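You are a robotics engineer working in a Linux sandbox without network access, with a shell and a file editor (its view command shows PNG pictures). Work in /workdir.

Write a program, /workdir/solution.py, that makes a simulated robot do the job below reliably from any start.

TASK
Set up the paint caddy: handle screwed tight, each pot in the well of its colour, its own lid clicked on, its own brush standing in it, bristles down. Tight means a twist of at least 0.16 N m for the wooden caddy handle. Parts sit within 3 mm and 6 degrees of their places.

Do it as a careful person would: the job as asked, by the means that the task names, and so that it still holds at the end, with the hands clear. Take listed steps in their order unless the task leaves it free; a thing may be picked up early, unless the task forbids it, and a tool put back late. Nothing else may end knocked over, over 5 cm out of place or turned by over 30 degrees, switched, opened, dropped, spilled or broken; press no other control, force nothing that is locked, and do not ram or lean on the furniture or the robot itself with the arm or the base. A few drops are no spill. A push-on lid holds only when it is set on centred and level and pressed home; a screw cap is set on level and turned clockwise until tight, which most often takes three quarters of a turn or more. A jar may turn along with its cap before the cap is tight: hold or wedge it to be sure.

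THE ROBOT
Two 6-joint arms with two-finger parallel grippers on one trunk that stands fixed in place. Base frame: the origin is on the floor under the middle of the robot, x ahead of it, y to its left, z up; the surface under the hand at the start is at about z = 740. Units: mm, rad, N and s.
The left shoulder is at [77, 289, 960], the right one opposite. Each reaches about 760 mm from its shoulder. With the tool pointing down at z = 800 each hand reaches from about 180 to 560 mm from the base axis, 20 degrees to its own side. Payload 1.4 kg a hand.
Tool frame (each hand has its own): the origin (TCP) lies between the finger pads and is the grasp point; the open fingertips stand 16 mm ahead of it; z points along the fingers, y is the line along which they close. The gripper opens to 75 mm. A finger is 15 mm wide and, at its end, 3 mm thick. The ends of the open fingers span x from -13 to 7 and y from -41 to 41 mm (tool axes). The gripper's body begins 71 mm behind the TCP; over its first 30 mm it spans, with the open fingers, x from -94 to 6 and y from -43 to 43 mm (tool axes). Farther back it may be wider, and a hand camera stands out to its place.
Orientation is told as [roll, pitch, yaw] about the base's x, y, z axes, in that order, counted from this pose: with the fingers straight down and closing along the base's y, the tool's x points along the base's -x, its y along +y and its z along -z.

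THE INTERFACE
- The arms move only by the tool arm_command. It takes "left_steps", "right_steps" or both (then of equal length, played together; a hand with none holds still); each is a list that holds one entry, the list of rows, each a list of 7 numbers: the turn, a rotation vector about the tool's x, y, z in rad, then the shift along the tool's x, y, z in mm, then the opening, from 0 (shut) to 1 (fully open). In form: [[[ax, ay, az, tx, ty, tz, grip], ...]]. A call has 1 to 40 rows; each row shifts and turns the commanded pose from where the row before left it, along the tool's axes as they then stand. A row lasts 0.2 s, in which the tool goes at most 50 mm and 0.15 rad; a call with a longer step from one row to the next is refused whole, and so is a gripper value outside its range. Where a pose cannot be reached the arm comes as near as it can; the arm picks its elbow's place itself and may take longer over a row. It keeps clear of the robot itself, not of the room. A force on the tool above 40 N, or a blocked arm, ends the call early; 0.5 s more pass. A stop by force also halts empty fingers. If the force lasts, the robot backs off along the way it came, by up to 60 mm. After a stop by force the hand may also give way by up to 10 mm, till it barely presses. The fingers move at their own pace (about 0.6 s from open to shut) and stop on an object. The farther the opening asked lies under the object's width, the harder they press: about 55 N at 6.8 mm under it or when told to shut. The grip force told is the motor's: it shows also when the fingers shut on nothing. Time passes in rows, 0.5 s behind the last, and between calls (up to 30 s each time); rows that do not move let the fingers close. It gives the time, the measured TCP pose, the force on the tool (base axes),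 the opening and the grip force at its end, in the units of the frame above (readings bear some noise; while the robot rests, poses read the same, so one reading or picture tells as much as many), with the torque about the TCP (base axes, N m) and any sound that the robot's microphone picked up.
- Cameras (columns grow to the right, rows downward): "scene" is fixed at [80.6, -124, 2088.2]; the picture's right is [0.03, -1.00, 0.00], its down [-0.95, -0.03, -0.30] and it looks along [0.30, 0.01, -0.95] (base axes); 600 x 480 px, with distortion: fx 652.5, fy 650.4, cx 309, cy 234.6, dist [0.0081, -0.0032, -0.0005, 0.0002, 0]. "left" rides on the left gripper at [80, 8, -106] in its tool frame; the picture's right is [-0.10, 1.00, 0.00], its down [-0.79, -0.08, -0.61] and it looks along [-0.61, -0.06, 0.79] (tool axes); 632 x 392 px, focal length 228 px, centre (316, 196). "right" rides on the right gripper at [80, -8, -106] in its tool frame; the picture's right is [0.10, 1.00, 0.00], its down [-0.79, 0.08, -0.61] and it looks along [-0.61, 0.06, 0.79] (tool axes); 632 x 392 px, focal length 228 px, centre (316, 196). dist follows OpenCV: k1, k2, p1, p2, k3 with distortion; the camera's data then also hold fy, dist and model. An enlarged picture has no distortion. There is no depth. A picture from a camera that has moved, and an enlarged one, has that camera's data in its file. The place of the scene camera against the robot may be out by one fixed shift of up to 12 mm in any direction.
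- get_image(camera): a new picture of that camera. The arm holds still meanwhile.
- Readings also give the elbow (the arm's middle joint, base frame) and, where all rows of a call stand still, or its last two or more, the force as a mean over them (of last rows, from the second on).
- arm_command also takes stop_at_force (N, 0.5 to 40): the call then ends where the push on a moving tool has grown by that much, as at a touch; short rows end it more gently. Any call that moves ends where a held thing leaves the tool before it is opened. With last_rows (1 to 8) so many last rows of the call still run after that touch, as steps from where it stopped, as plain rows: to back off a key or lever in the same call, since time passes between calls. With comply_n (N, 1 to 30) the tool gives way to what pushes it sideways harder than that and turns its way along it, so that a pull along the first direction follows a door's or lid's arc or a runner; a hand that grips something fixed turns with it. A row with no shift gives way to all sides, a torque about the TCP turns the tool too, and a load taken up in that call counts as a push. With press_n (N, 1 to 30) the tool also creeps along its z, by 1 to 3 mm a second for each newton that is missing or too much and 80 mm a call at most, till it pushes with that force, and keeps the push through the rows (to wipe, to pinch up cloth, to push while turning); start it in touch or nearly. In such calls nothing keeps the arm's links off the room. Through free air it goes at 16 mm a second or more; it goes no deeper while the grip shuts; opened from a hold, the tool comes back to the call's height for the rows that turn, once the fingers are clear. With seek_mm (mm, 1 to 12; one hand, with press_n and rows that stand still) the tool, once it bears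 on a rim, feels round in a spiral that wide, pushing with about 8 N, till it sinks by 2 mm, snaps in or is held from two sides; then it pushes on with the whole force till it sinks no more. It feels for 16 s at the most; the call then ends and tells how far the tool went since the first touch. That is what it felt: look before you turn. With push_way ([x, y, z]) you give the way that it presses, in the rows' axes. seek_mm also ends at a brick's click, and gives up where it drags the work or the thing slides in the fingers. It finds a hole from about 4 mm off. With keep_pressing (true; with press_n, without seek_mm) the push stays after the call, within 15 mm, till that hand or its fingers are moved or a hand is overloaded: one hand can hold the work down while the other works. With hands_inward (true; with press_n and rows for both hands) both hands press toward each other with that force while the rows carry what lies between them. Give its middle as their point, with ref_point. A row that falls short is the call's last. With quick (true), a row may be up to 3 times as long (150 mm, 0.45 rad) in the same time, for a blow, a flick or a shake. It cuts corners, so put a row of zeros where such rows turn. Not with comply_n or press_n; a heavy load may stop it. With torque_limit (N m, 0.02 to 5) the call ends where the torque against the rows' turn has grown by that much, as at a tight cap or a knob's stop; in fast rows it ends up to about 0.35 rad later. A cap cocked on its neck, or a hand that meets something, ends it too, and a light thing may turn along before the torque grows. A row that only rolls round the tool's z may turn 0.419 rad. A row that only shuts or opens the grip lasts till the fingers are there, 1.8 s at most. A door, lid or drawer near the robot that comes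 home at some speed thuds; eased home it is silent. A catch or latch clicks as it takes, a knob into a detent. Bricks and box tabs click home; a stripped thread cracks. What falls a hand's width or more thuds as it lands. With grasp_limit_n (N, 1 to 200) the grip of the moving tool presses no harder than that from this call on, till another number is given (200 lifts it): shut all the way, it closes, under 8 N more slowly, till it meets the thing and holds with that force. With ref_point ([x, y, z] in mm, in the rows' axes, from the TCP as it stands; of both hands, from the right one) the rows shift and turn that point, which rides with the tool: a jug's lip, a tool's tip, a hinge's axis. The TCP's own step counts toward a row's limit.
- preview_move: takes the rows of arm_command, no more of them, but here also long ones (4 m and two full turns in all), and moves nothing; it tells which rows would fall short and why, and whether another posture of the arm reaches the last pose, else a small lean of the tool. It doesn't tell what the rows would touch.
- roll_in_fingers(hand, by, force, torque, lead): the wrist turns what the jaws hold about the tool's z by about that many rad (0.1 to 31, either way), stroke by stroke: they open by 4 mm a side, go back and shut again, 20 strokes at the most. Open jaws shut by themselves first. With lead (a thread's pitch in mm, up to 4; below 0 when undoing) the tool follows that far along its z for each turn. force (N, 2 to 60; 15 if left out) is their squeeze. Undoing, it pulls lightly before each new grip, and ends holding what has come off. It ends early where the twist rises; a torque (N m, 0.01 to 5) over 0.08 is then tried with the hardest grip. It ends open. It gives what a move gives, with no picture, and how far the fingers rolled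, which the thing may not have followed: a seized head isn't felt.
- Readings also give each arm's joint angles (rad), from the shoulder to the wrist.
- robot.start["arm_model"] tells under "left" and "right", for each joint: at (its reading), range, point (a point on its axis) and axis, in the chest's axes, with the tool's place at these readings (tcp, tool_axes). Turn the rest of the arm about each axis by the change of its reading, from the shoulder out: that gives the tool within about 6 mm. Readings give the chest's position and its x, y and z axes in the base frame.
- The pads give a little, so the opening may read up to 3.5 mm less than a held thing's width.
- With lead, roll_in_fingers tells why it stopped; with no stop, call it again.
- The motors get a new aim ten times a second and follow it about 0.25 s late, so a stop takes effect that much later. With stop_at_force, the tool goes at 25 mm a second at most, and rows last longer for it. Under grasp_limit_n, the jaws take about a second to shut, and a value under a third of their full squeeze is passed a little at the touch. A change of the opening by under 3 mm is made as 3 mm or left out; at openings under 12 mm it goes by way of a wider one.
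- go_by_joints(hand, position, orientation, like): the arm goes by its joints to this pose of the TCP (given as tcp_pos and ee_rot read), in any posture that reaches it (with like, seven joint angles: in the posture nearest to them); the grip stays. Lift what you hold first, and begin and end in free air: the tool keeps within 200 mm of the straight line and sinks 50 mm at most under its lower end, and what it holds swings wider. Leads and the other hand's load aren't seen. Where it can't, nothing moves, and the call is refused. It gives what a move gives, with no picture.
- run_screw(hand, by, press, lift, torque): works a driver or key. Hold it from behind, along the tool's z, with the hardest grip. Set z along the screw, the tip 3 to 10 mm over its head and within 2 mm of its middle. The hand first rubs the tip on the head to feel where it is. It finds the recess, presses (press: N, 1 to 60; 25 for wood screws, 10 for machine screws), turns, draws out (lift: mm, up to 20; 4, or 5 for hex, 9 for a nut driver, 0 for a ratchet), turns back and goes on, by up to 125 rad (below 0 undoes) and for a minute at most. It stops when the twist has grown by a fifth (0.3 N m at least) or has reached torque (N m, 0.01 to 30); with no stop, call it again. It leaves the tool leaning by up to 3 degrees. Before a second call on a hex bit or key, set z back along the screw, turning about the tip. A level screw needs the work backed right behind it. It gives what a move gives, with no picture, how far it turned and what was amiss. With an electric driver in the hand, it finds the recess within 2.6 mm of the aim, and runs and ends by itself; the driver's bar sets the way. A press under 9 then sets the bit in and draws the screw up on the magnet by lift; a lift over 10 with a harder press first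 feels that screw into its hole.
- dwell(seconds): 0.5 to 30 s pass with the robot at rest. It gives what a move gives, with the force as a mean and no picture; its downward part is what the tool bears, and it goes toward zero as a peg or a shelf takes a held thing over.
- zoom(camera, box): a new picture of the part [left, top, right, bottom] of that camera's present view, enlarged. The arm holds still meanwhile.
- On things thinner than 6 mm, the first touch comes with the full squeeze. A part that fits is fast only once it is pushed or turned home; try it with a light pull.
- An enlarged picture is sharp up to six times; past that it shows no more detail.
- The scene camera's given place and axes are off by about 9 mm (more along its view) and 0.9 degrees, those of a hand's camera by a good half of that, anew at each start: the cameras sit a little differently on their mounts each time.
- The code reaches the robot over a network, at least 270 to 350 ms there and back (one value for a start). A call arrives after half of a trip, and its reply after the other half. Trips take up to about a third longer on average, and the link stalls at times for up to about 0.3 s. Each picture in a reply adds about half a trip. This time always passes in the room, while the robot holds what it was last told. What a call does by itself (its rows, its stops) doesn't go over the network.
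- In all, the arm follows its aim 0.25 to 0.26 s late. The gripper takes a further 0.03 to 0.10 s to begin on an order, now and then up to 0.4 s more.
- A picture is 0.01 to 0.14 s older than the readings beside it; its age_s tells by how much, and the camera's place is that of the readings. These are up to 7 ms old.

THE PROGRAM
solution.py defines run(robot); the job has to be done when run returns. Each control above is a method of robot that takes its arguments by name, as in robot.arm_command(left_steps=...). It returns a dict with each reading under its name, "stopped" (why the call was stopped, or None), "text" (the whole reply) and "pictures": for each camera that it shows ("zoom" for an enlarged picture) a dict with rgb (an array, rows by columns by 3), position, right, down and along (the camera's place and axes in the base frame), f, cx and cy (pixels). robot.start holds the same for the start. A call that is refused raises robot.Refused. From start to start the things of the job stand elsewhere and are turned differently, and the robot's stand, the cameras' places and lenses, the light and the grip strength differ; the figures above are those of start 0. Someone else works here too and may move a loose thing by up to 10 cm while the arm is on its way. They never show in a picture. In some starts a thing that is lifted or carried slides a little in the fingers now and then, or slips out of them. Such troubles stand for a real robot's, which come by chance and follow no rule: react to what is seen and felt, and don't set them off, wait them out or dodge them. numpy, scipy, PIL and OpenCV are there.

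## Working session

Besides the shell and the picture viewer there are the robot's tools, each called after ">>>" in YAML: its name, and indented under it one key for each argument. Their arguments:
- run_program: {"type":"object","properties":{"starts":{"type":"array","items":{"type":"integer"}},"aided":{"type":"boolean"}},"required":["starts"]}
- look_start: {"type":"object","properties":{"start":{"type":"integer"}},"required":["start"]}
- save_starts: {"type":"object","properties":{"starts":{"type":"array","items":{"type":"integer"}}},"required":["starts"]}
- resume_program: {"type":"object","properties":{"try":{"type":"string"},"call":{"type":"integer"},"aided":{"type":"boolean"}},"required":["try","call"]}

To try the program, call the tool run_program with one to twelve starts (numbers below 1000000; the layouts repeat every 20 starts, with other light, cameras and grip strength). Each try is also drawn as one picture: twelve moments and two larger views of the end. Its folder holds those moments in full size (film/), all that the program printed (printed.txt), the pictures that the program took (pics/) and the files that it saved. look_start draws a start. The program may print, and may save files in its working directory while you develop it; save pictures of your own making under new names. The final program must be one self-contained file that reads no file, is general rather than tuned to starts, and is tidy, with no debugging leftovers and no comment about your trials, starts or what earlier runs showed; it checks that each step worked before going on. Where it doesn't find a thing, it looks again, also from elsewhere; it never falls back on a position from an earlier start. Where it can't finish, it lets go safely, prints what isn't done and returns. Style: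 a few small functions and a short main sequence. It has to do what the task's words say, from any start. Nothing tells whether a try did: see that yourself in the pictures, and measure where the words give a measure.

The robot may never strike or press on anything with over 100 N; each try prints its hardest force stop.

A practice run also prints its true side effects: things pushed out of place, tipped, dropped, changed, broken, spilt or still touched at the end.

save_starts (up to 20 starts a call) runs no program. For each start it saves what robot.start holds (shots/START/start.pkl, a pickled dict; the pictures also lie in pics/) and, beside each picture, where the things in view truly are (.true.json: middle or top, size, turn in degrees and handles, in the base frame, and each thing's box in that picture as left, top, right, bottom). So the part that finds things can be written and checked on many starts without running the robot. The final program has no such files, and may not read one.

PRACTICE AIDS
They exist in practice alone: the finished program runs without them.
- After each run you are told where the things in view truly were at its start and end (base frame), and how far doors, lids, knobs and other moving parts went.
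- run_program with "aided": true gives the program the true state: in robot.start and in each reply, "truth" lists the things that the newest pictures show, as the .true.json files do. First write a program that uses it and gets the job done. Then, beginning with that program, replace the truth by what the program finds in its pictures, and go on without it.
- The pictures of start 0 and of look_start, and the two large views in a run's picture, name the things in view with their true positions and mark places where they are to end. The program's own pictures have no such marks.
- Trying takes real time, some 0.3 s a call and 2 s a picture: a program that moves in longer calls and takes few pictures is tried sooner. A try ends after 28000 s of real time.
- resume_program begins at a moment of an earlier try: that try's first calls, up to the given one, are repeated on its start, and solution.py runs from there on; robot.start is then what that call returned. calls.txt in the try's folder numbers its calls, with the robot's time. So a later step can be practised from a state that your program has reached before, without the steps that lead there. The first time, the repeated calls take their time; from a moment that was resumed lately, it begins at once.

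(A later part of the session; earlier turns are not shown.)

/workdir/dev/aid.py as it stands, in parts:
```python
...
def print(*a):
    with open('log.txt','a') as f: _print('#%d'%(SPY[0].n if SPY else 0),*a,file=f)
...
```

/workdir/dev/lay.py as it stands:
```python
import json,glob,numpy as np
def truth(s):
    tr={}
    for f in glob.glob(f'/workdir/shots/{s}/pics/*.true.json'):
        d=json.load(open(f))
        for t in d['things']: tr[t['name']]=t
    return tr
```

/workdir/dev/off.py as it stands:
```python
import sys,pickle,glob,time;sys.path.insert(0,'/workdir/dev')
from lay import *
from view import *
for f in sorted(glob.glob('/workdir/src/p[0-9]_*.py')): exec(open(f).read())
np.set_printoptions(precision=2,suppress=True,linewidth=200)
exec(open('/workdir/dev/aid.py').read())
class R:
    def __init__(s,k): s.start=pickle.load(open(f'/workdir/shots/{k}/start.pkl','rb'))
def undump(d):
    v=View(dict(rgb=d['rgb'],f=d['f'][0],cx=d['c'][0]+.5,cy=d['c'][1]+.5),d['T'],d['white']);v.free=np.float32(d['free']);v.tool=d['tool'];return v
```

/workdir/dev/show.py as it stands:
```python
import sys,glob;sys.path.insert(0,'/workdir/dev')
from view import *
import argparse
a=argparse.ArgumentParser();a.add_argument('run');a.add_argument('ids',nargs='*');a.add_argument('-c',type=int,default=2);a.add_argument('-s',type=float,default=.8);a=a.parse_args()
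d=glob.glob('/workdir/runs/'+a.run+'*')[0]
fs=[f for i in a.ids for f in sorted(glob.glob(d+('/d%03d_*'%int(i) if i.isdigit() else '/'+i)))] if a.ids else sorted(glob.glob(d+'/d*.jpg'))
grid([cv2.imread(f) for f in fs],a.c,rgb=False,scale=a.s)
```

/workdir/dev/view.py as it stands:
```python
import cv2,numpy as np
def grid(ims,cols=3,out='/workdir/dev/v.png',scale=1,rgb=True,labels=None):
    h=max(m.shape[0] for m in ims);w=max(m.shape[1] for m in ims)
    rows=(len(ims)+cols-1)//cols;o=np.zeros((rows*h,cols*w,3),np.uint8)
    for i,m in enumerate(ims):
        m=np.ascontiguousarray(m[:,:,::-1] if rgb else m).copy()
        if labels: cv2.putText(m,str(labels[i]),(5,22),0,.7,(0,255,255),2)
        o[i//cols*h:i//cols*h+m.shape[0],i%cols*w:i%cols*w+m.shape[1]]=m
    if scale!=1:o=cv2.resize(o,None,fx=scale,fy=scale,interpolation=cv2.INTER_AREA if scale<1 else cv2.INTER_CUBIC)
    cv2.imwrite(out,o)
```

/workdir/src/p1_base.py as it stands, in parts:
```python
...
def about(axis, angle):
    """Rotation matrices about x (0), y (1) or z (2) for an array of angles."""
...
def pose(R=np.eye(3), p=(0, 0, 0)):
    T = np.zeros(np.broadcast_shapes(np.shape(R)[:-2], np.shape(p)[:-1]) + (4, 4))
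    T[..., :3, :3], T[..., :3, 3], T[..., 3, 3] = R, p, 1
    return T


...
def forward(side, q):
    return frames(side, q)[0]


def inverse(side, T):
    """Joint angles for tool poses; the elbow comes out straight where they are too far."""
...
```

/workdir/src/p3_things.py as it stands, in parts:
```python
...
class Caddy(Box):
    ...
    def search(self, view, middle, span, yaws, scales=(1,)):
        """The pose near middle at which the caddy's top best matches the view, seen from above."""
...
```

```bash
cd /workdir; cat runs/028*/log.txt | cut -c1-220
```

```text
#8 0 rows   [ 4.3 -2.1  4.3 -1.4  1.2  3.7 -1.9 -1.6 -0.3] [0.7 2.9 8.  5.8 0.8 0.8 0.6 0.3 1. ]
#13 0 slow   [ 3.4 -1.7  2.7 -0.   2.1  3.8 -1.5 -1.1 -0.2] [0.6 1.7 4.8 4.4 1.  0.9 0.5 0.2 0.9]
#18 0 long   [ 2.7  1.1 -4.7  6.4  2.1  3.7 -1.1 -0.9  0.3] [0.3 4.1 8.5 6.9 0.3 0.7 0.6 0.4 0.5]
#28 0 joints [ 1.6 -3.2 -5.  16.8  1.9  4.2 -2.6  0.6  1.6] [0.2 3.2 2.8 4.  0.5 0.8 0.9 0.4 1.9]
#34 1 rows   [ 1.1 -0.1  0.5  1.7  3.4 -0.9 -0.5  0.2 -0.2] [0.8 2.2 3.6 5.1 0.8 0.8 0.2 0.5 0.6]
#39 1 slow   [ 1.5  0.8 -5.   4.2  3.8 -0.9  0.1 -0.3  1. ] [1.4 0.7 2.1 2.8 0.8 0.4 0.3 0.7 0.3]
#44 1 long   [ 1.7  1.4 -4.2  5.   3.9 -0.6 -0.2 -0.2  0.3] [0.4 1.7 4.9 3.8 0.8 0.3 0.4 0.4 0.5]
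#54 1 joints [ 0.5 -2.1 -8.7 19.7  3.1 -0.8 -1.7  1.1  1.9] [0.7 1.4 6.1 0.8 1.2 0.9 1.2 0.5 1.7]
#60 2 rows   [ 0.3 -3.1  0.   0.8  0.2  4.2 -0.3 -0.2  1. ] [0.3 1.  0.9 2.3 0.4 0.7 0.4 0.3 0.5]
#65 2 slow   [ 0.3 -1.1 -2.7  2.7 -0.1  3.8 -0.  -0.3  1.1] [0.4 1.4 2.2 2.3 0.7 0.5 0.5 0.2 0.6]
#70 2 long   [ 0.3  1.9 -4.2  4.6 -0.5  3.7 -0.1 -0.3  0.3] [0.5 3.2 4.7 3.9 0.4 0.6 0.6 0.2 0.5]
#80 2 joints [ 0.5 -4.2 -3.8 16.5 -0.1  4.  -2.9  0.4  1.8] [0.3 2.2 2.7 2.  0.8 0.6 0.2 0.3 0.1]
#86 3 rows   [-0.4 -1.1 -0.9  2.3  0.7  2.9 -0.2  0.2  0.6] [0.8 1.2 1.2 2.7 1.1 0.6 0.5 0.3 0.5]
#91 3 slow   [-0.4 -1.3 -0.1  1.1  0.4  2.4 -0.1  0.2  0.5] [0.4 2.  3.  2.4 0.6 0.6 0.5 0.2 0.5]
#96 3 long   [ 0.3  0.9 -4.1  6.6  0.5  2.5 -0.4 -0.   0.5] [1.1 2.6 5.1 4.2 0.7 0.7 0.9 0.4 0.7]
#106 3 joints [-0.3 -1.8 -7.6 20.1  0.8  2.6 -2.4  0.7  1.6] [1.  1.6 2.9 1.2 1.1 1.3 0.5 0.3 0.4]
```

```bash
cd /workdir; cat > dev/t.py <<'E'
exec(open('/workdir/dev/off.py').read())
import re
txt=open(glob.glob('/workdir/runs/028*/replies.txt')[0]).read().split('\n#')
g=lambda t,k:np.array(eval(re.search(k+r': (\[.*?\])',t).group(1)))
np.set_printoptions(precision=1)
for t in txt[3:18]:
    Rm=Rotation.from_euler('xyz',g(t,'left_ee_rot')).as_matrix()@about(1,np.pi);p=g(t,'left_tcp_pos');q=inverse('left',pose(Rm,p));j=np.delete(g(t,'left_joint angles'),2)
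    print(t[:3],j*1000,(q-j)*1000,p,forward('left',j)[:3,3]-p)
E
python3 dev/t.py
```

```text
4 a [ 504.  703. 1140.  665. 1148. -522.] [ 0.5  1.9 -2.9  1.8 -1.   0.1] [519.1  -8.8 941.5] [0.1 0.5 0.1]
5 a [ 503.  703. 1138.  663. 1147. -520.] [-0.2  1.1 -0.4  1.8 -0.3 -2.2] [519.9  -8.2 942. ] [ 0.2 -0.2  0.6]
6 a [ 503.  710. 1122.  675. 1148. -520.] [ 0.2 -1.3  2.3 -1.3 -1.6 -0.5] [520.5  -8.9 943.4] [ 0.4  0.2 -0.1]
7 a [ 503.  700. 1143.  660. 1148. -520.] [-0.2 -0.2  1.8 -1.1 -0.6 -0.9] [519.7  -8.  942.3] [ 0.1 -0.1  0.4]
8 a [ 503.  707. 1122.  677. 1148. -522.] [-0.3 -0.9  2.9 -2.8  0.7  1.7] [520.7  -8.3 944.4] [-0.1 -0.2  0.3]
9 a [ 503.  703. 1134.  668. 1148. -520.] [ 0.4 -0.9  2.8 -2.   1.1  0.4] [519.8  -8.2 943.1] [ 0.2 -0.   0.4]
10  [ 503.  705. 1140.  665. 1148. -522.] [-0.7 -0.2 -1.3 -0.5  0.3  1. ] [520.   -7.7 941.2] [-0.5 -0.1 -0.6]
11  [ 503.  705. 1131.  667. 1148. -522.] [-1.1  0.7 -0.5  0.6 -1.1  0.2] [521.   -8.2 943.4] [-0.2 -0.4  0.2]
12  [ 503.  705. 1129.  670. 1148. -522.] [-0.9  0.5  0.1  0.3  1.2  1.4] [520.9  -7.9 943.6] [-0.3 -0.6  0.4]
13  [ 503.  707. 1127.  675. 1148. -522.] [-0.9  0.4 -1.3  2.1 -1.1 -0.1] [520.1  -7.8 943.2] [-0.  -0.4 -0.1]
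14  [ 503.  705. 1133.  670. 1148. -522.] [-1.1  0.7 -1.8  1.3  0.   0.6] [520.3  -7.6 942.7] [-0.4 -0.5 -0.1]
15  [ 501.  705. 1129.  675. 1148. -522.] [ 0.6  0.3 -1.4  2.6  0.3  0.9] [519.9  -7.2 943.5] [ 0.4  0.1 -0. ]
16  [ 501.  716. 1112.  684. 1147. -522.] [ 0.6 -0.2 -2.5  1.2  1.3  0.8] [521.8  -8.2 943.6] [-0.2  0.2 -0.8]
17  [ 501.  707. 1122.  677. 1147. -522.] [ 0.1  0.9 -0.2  1.7  0.6 -0.1] [520.9  -7.5 944.1] [ 0.3 -0.2  0.6]
18  [ 503.  705. 1131.  668. 1148. -522.] [-1.  -0.2  2.3 -3.   0.1  2.1] [521.   -8.1 943.1] [-0.4 -0.4  0.4]
```

```bash
cd /workdir; python3 dev/show.py 026_start55 90 96 98 105 -c 2 -s 0.7
```

```text
(no output)
```

View /workdir/dev/v.png

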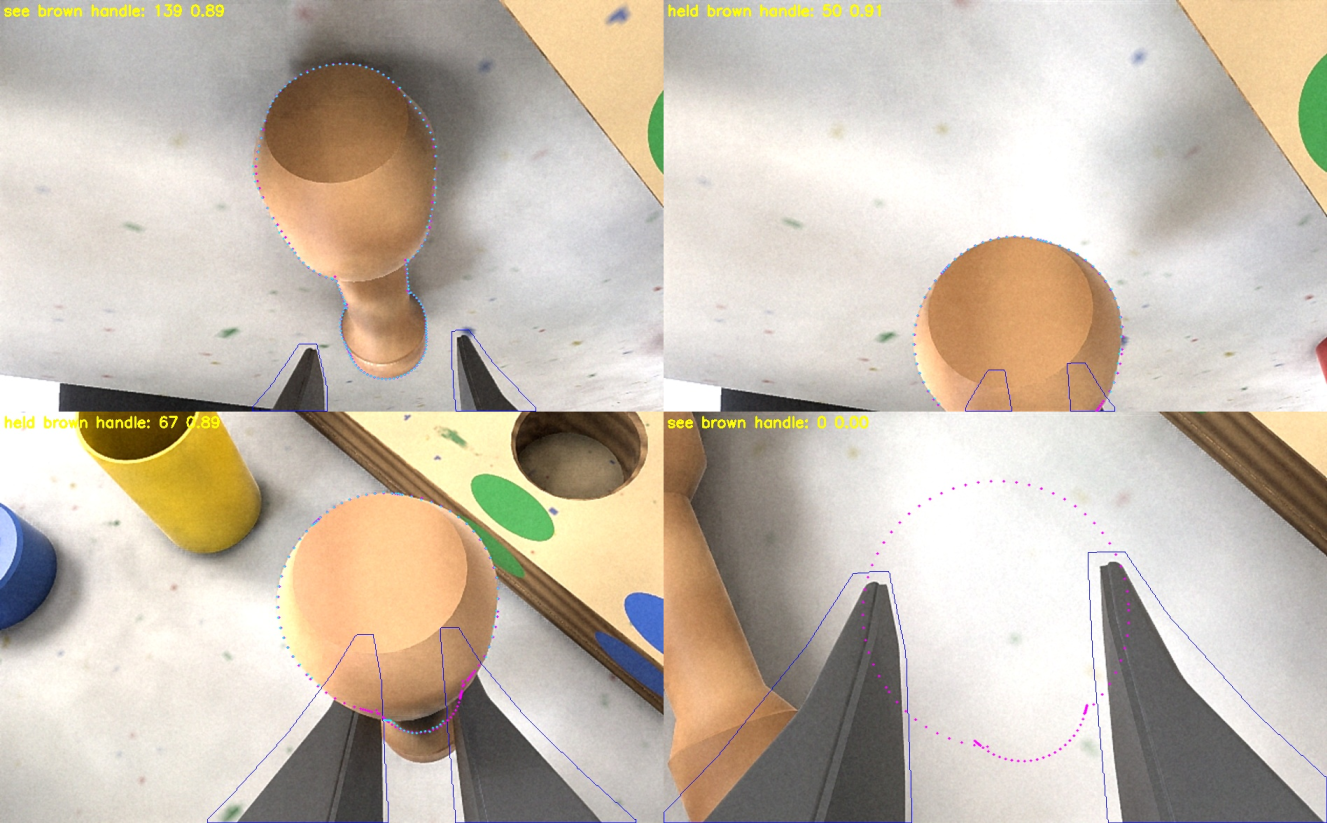

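```bash
cd /workdir; ls runs/026_start22/pics | sed -n '1,6p'; ls runs/026_start22/pics | wc -l; sed -n '516,520p' runs/026_start22/calls.txt | cut -c1-150; python3 dev/show.py 026_start51 "d46[49]*" "d472_held*" -c 3 -s 0.55
```

```text
000_left.json
000_left.png
000_right.json
000_right.png
000_scene.json
000_scene.png
578
516 1050.7 s zoom
517 1053.2 s arm_command
518 1055.2 s arm_command
519 1057.3 s arm_command
520 1057.7 s get_image
```

View /workdir/dev/v.png

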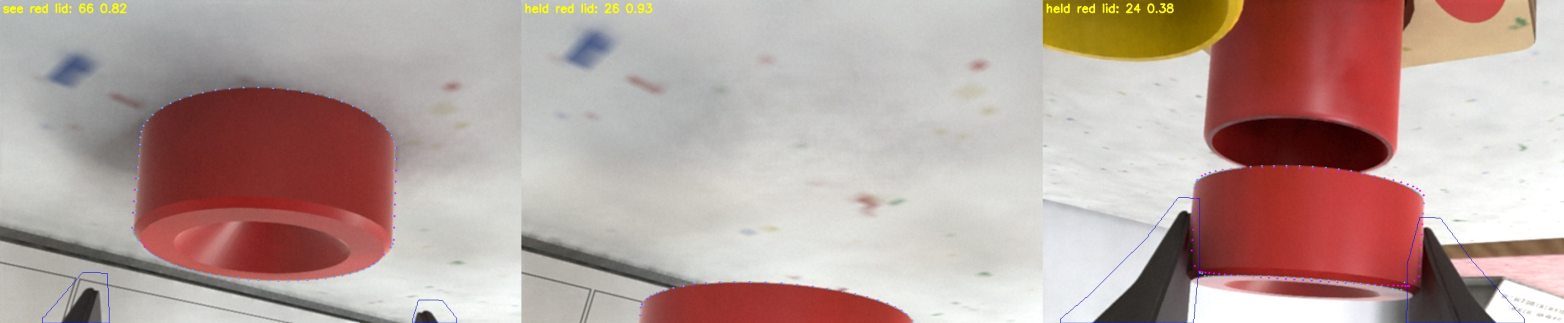

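```bash
cd /workdir; grep -n -B7 -A3 "STOPPED" runs/026_start43/log.txt | cut -c1-170;  grep -A40 "STOPPED" runs/026_start43/log.txt | grep -E "yellow pot" | cut -c1-170 | head; n=$(grep STOPPED runs/026_start43/log.txt | cut -c2-4); grep -A16 "^#$n " runs/026_start43/replies.txt | grep -E "^#|left_(tcp|w)|heard|stopped"| cut -c1-150; python3 dev/show.py 026_start43 "d6[0-9]*_see_yellow*" -c 3 -s 0.55
```

```text
313-#610 see yellow pot 110 0.98 [-0.3 -1.5 -1.8] [576.1 453.6 769.2] ([579.0, 453.0, 771.0], -60.0, 0)
314-#612 see yellow pot 105 0.94 [0.3 0.6 0.7] [576.1 454.1 769.8] ([579.0, 453.0, 771.0], -60.0, 0)
315-#614 at [-0.8  1.2  3.2] [ 0.2 -0.3  0.7]
316-#615 at [-1.   1.5  2.9] [-0.3 -0.2  0.7]
317-#616 at [-1.2  1.7  2.5] [ 0.  -0.1  0.7]
318-#617 width 47.2
319-#619 held yellow pot 59 1.0 [-1.1 -0.6  0. ] [-0.2  1.6] [575.6 453.6 814.7] ([578.0, 453.0, 814.0], -60.0, 0)
320:#620    STOPPED stopped in row 5 (left hand): the held thing left the tool; the commanded pose is now the measured one
321-#620 Setback: the left arm was stopped: stopped in row 5 (left hand): the held thing left the tool; the commanded pose is now the measured one
322-#654   seated brown handle 1335 0.9 [-0.1 -0.1  0.2] ([499.0, 30.0, 827.0], -159.0, 0)
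323-#654   seated red pot 410 0.98 [-1.2 -0.1 -1.5] ([492.0, 167.0, 779.0], 11.0, 0)
#654 locate yellow pot [(0.55, 202, 0.44), (0.54, 139, 0.38), (0.37, 94, 0.23)]
#654   found yellow pot [629.2 488.  764. ] 0.0 ([630.0, 485.0, 764.0], -55.0, 90)
#654 ===== yellow pot left tilt 41.0 stop [308.1  41.9 764. ]
#656 see yellow pot 39 0.35 [-0.2 -2.1 -1.3] [628.2 486.9 762.2] ([630.0, 485.0, 764.0], -55.0, 90)
#656 Setback: the yellow pot is not where it was
#692 locate yellow pot [(0.55, 206, 0.45), (0.54, 144, 0.39), (0.38, 102, 0.25)]
#692   found yellow pot [628.9 487.9 764. ] 0.0 ([630.0, 485.0, 764.0], -55.0, 90)
#692 ===== yellow pot left tilt 39.0 stop [308.1  41.9 764. ]
#694 see yellow pot 37 0.33 [-0.5 -2.4 -1. ] [627.9 487.4 762. ] ([630.0, 485.0, 764.0], -55.0, 90)
#620 arm_command {'left_steps': 22}
left_tcp_pos: [563.1, 403.8, 934.8]
left_width: 20.4
```

View /workdir/dev/v.png

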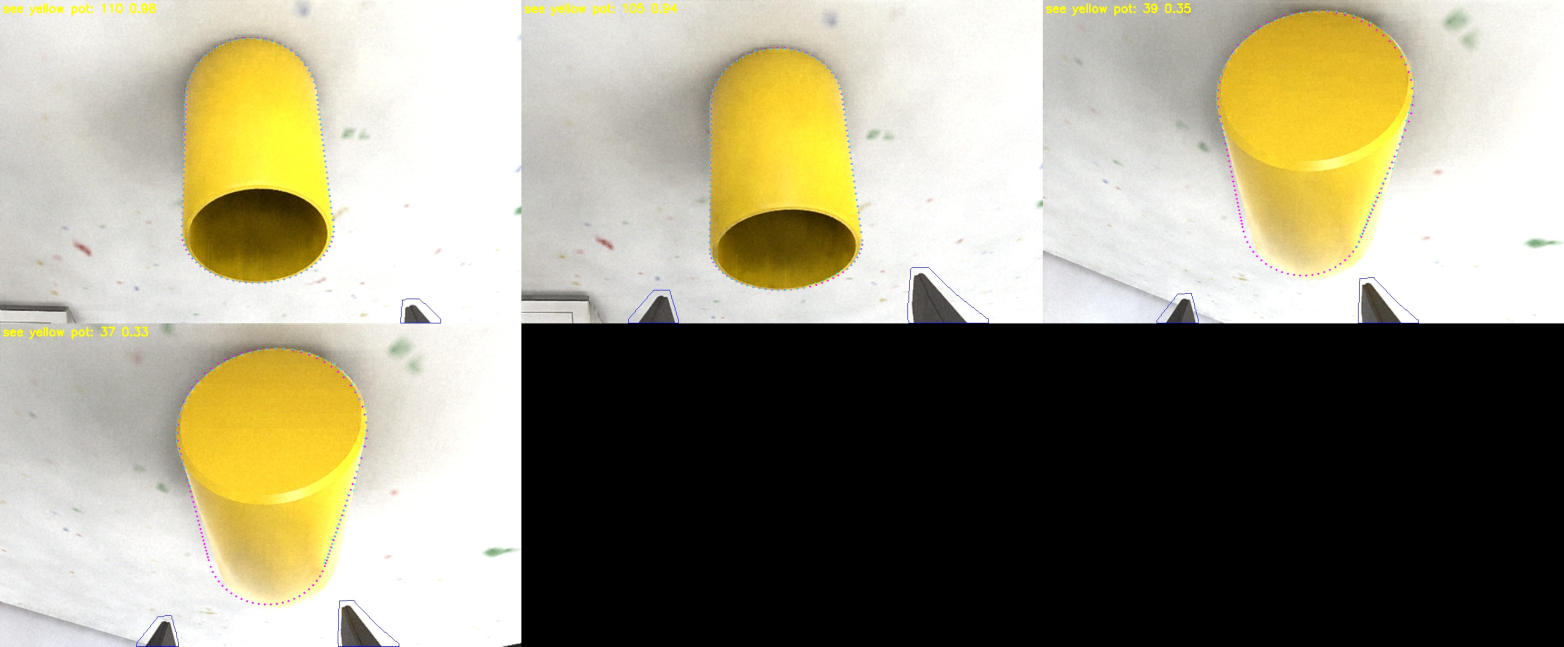

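```bash
cd /workdir; python3 dev/show.py 026_start22 "d70[0-9]*red_brush*" "d71[0-2]*held*" "d720_check*" "d77[0-9]*held*" -c 3 -s 0.55;  awk -F'[# ]' '$2>=720 && $2<=762' runs/026_start22/log.txt | grep -v "caddy " | cut -c1-150
```

```text
#720 CHECK red brush 65 0.98 [0.  0.5 1.7] [0.7 0.9] ([483.0, 173.0, 826.0], -48.0, 0)
#720 ===== yellow brush right tilt 38.0 stop None
#722 see yellow brush 96 1.0 [-3.6  0.5  0.4] [ 431.9 -298.5  822.7] ([442.0, -295.0, 822.0], -78.0, 0)
#724 see yellow brush 96 1.0 [-0.4  0.6 -0.6] [ 431.7 -297.9  822.1] ([442.0, -295.0, 822.0], -78.0, 0)
#726 at [ 0.2 -0.1  1.1] [ 0.2 -0.3  0.9]
#727 width 14.1
#729 held yellow brush 47 1.0 [-0.2  0.4  1.1] [0.4 0.8] [ 431.2 -297.9  881.8] ([442.0, -295.0, 882.0], -78.0, 0)
#732 held yellow brush 57 0.93 [-0.9  0.8 -1.7] [0.9 1.4] [475.   93.9 926. ] ([481.0, 99.0, 927.0], 16.0, 1)
#732    miss [-3.2 -2.2 11.3]
#735 held yellow brush 63 1.03 [-1.1  0.5  0.4] [0.2 0.5] [475.6  93.1 915.6] ([481.0, 99.0, 917.0], 16.0, 3)
#735    miss [-2.3 -1.3  1.1]
#738 held yellow brush 57 0.92 [-0.4  0.2 -0.3] [0.3 0.4] [476.7  93.9 913.8] ([482.0, 100.0, 915.0], 16.0, 4)
#738    miss [-2.1  0.2 -0.8]
#739 down 60 [-0.6 -0.3 62. ] [1.7 1.5 0.4]
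#740 down 3 [ 6.  12.1 16.1] [0.8 1.4 1.7]
#741 press [ 3.9  4.5 19.8] [0.5 1.6 0.1]
#744 held yellow brush 61 0.98 [-3.4  2.   2. ] [-0.6 -1.2] [473.4  87.2 919.5] ([478.0, 89.0, 922.0], 7.0, 7)
#744    miss [-1.3 -4.5  5.4]
#747 held yellow brush 58 0.94 [-3.4  2.4  0.2] [1.1 1.4] [473.1  89.8 911.5] ([479.0, 93.0, 912.0], 6.0, 9)
#747    miss [-4.2 -6.8 -3.2]
#750 held yellow brush 60 1.0 [-3.4  1.6  0. ] [1.1 2.3] [474.5  94.  914.9] ([480.0, 98.0, 915.0], 7.0, 7)
#750    miss [-3.8 -3.6  0.3]
#753 held yellow brush 57 0.93 [-2.6  1.7 -0. ] [0.9 1.2] [475.9  92.3 914.9] ([482.0, 98.0, 916.0], 7.0, 4)
#753    miss [-2.1 -2.4  0.2]
#756 held yellow brush 55 0.93 [-2.   0.7  0.1] [0.5 1.5] [475.6  92.7 915.2] ([481.0, 99.0, 916.0], 7.0, 2)
#756    miss [-2.  -1.6  0.3]
#758 down 60 [ 0.3 -0.9 58.9] [-0.2 -0.   0.6]
#759 down 3 [-1.2  1.   2.9] [0.1 0.1 0.5]
#760 press [-0.8 -0.4 -1.9] [-0.5 -0.5  5. ]
```

View /workdir/dev/v.png

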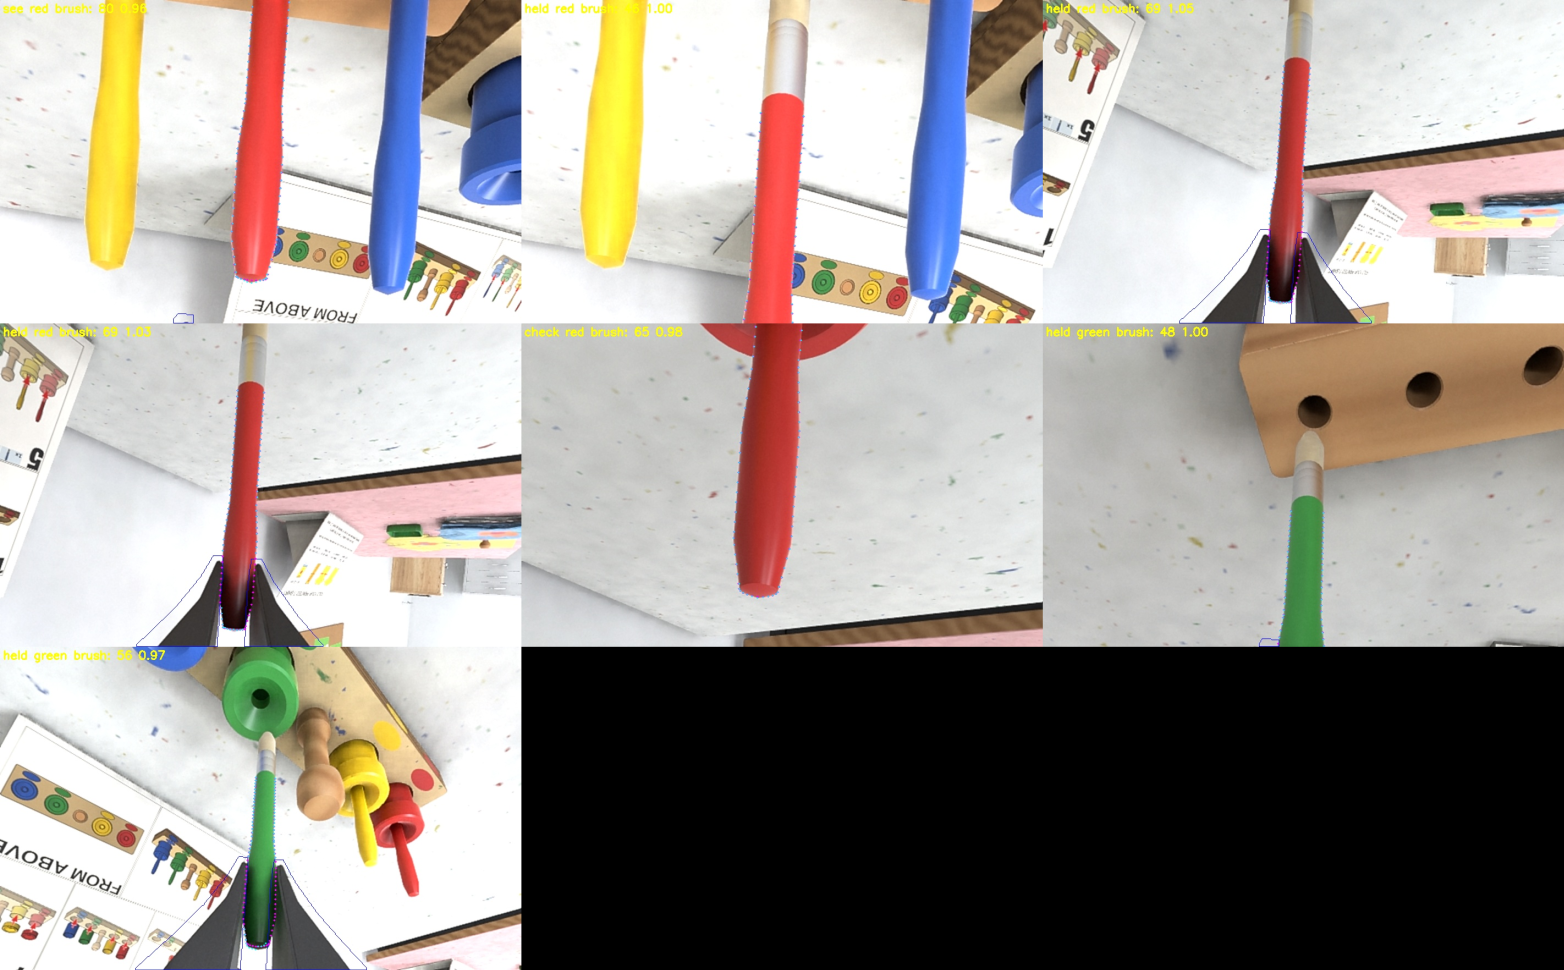

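```bash
cd /workdir; for n in 736 739 740 741 742; do grep -A14 "^#$n " runs/026_start22/replies.txt | grep -E "^#|right_(tcp|ee|joint|ft|con)|heard|stop|row"| cut -c1-150 | tr '\n' ' '; echo; done; sed -n '739,742p' runs/026_start22/calls.txt; python3 dev/show.py 026_start22 "d738_held*" "d744_held*" -c 2 -s 0.7
```

```text
#736 arm_command {'right_steps': 3} right_tcp_pos: [475.5, 94.8, 976.3] right_ee_rot: [0.023, -0.761, 1.094] right_contact_force: [3.0, 2.4, 0.4] 
#739 arm_command {'right_steps': 14} right_tcp_pos: [475.5, 93.5, 950.2] right_ee_rot: [0.013, -0.777, 1.105] right_contact_force: [1.9, 1.6, 0.6] 
#740 arm_command {'right_steps': 25} right_tcp_pos: [479.6, 108.5, 905.5] right_ee_rot: [0.002, -0.838, 1.115] right_contact_force: [0.6, 0.9, 2.1] 
#741 arm_command {'right_steps': 7} right_tcp_pos: [477.8, 101.0, 908.3] right_ee_rot: [-0.004, -0.799, 1.122] right_contact_force: [1.2, 2.7, 0.7] 
#742 arm_command {'right_steps': 27} right_tcp_pos: [475.2, 92.4, 979.5] right_ee_rot: [0.005, -0.768, 1.109] right_contact_force: [-3.2, -2.4, -1.1] 
739 1485.9 s arm_command
740 1491.8 s arm_command
741 1494.1 s arm_command
742 1500.4 s arm_command
```

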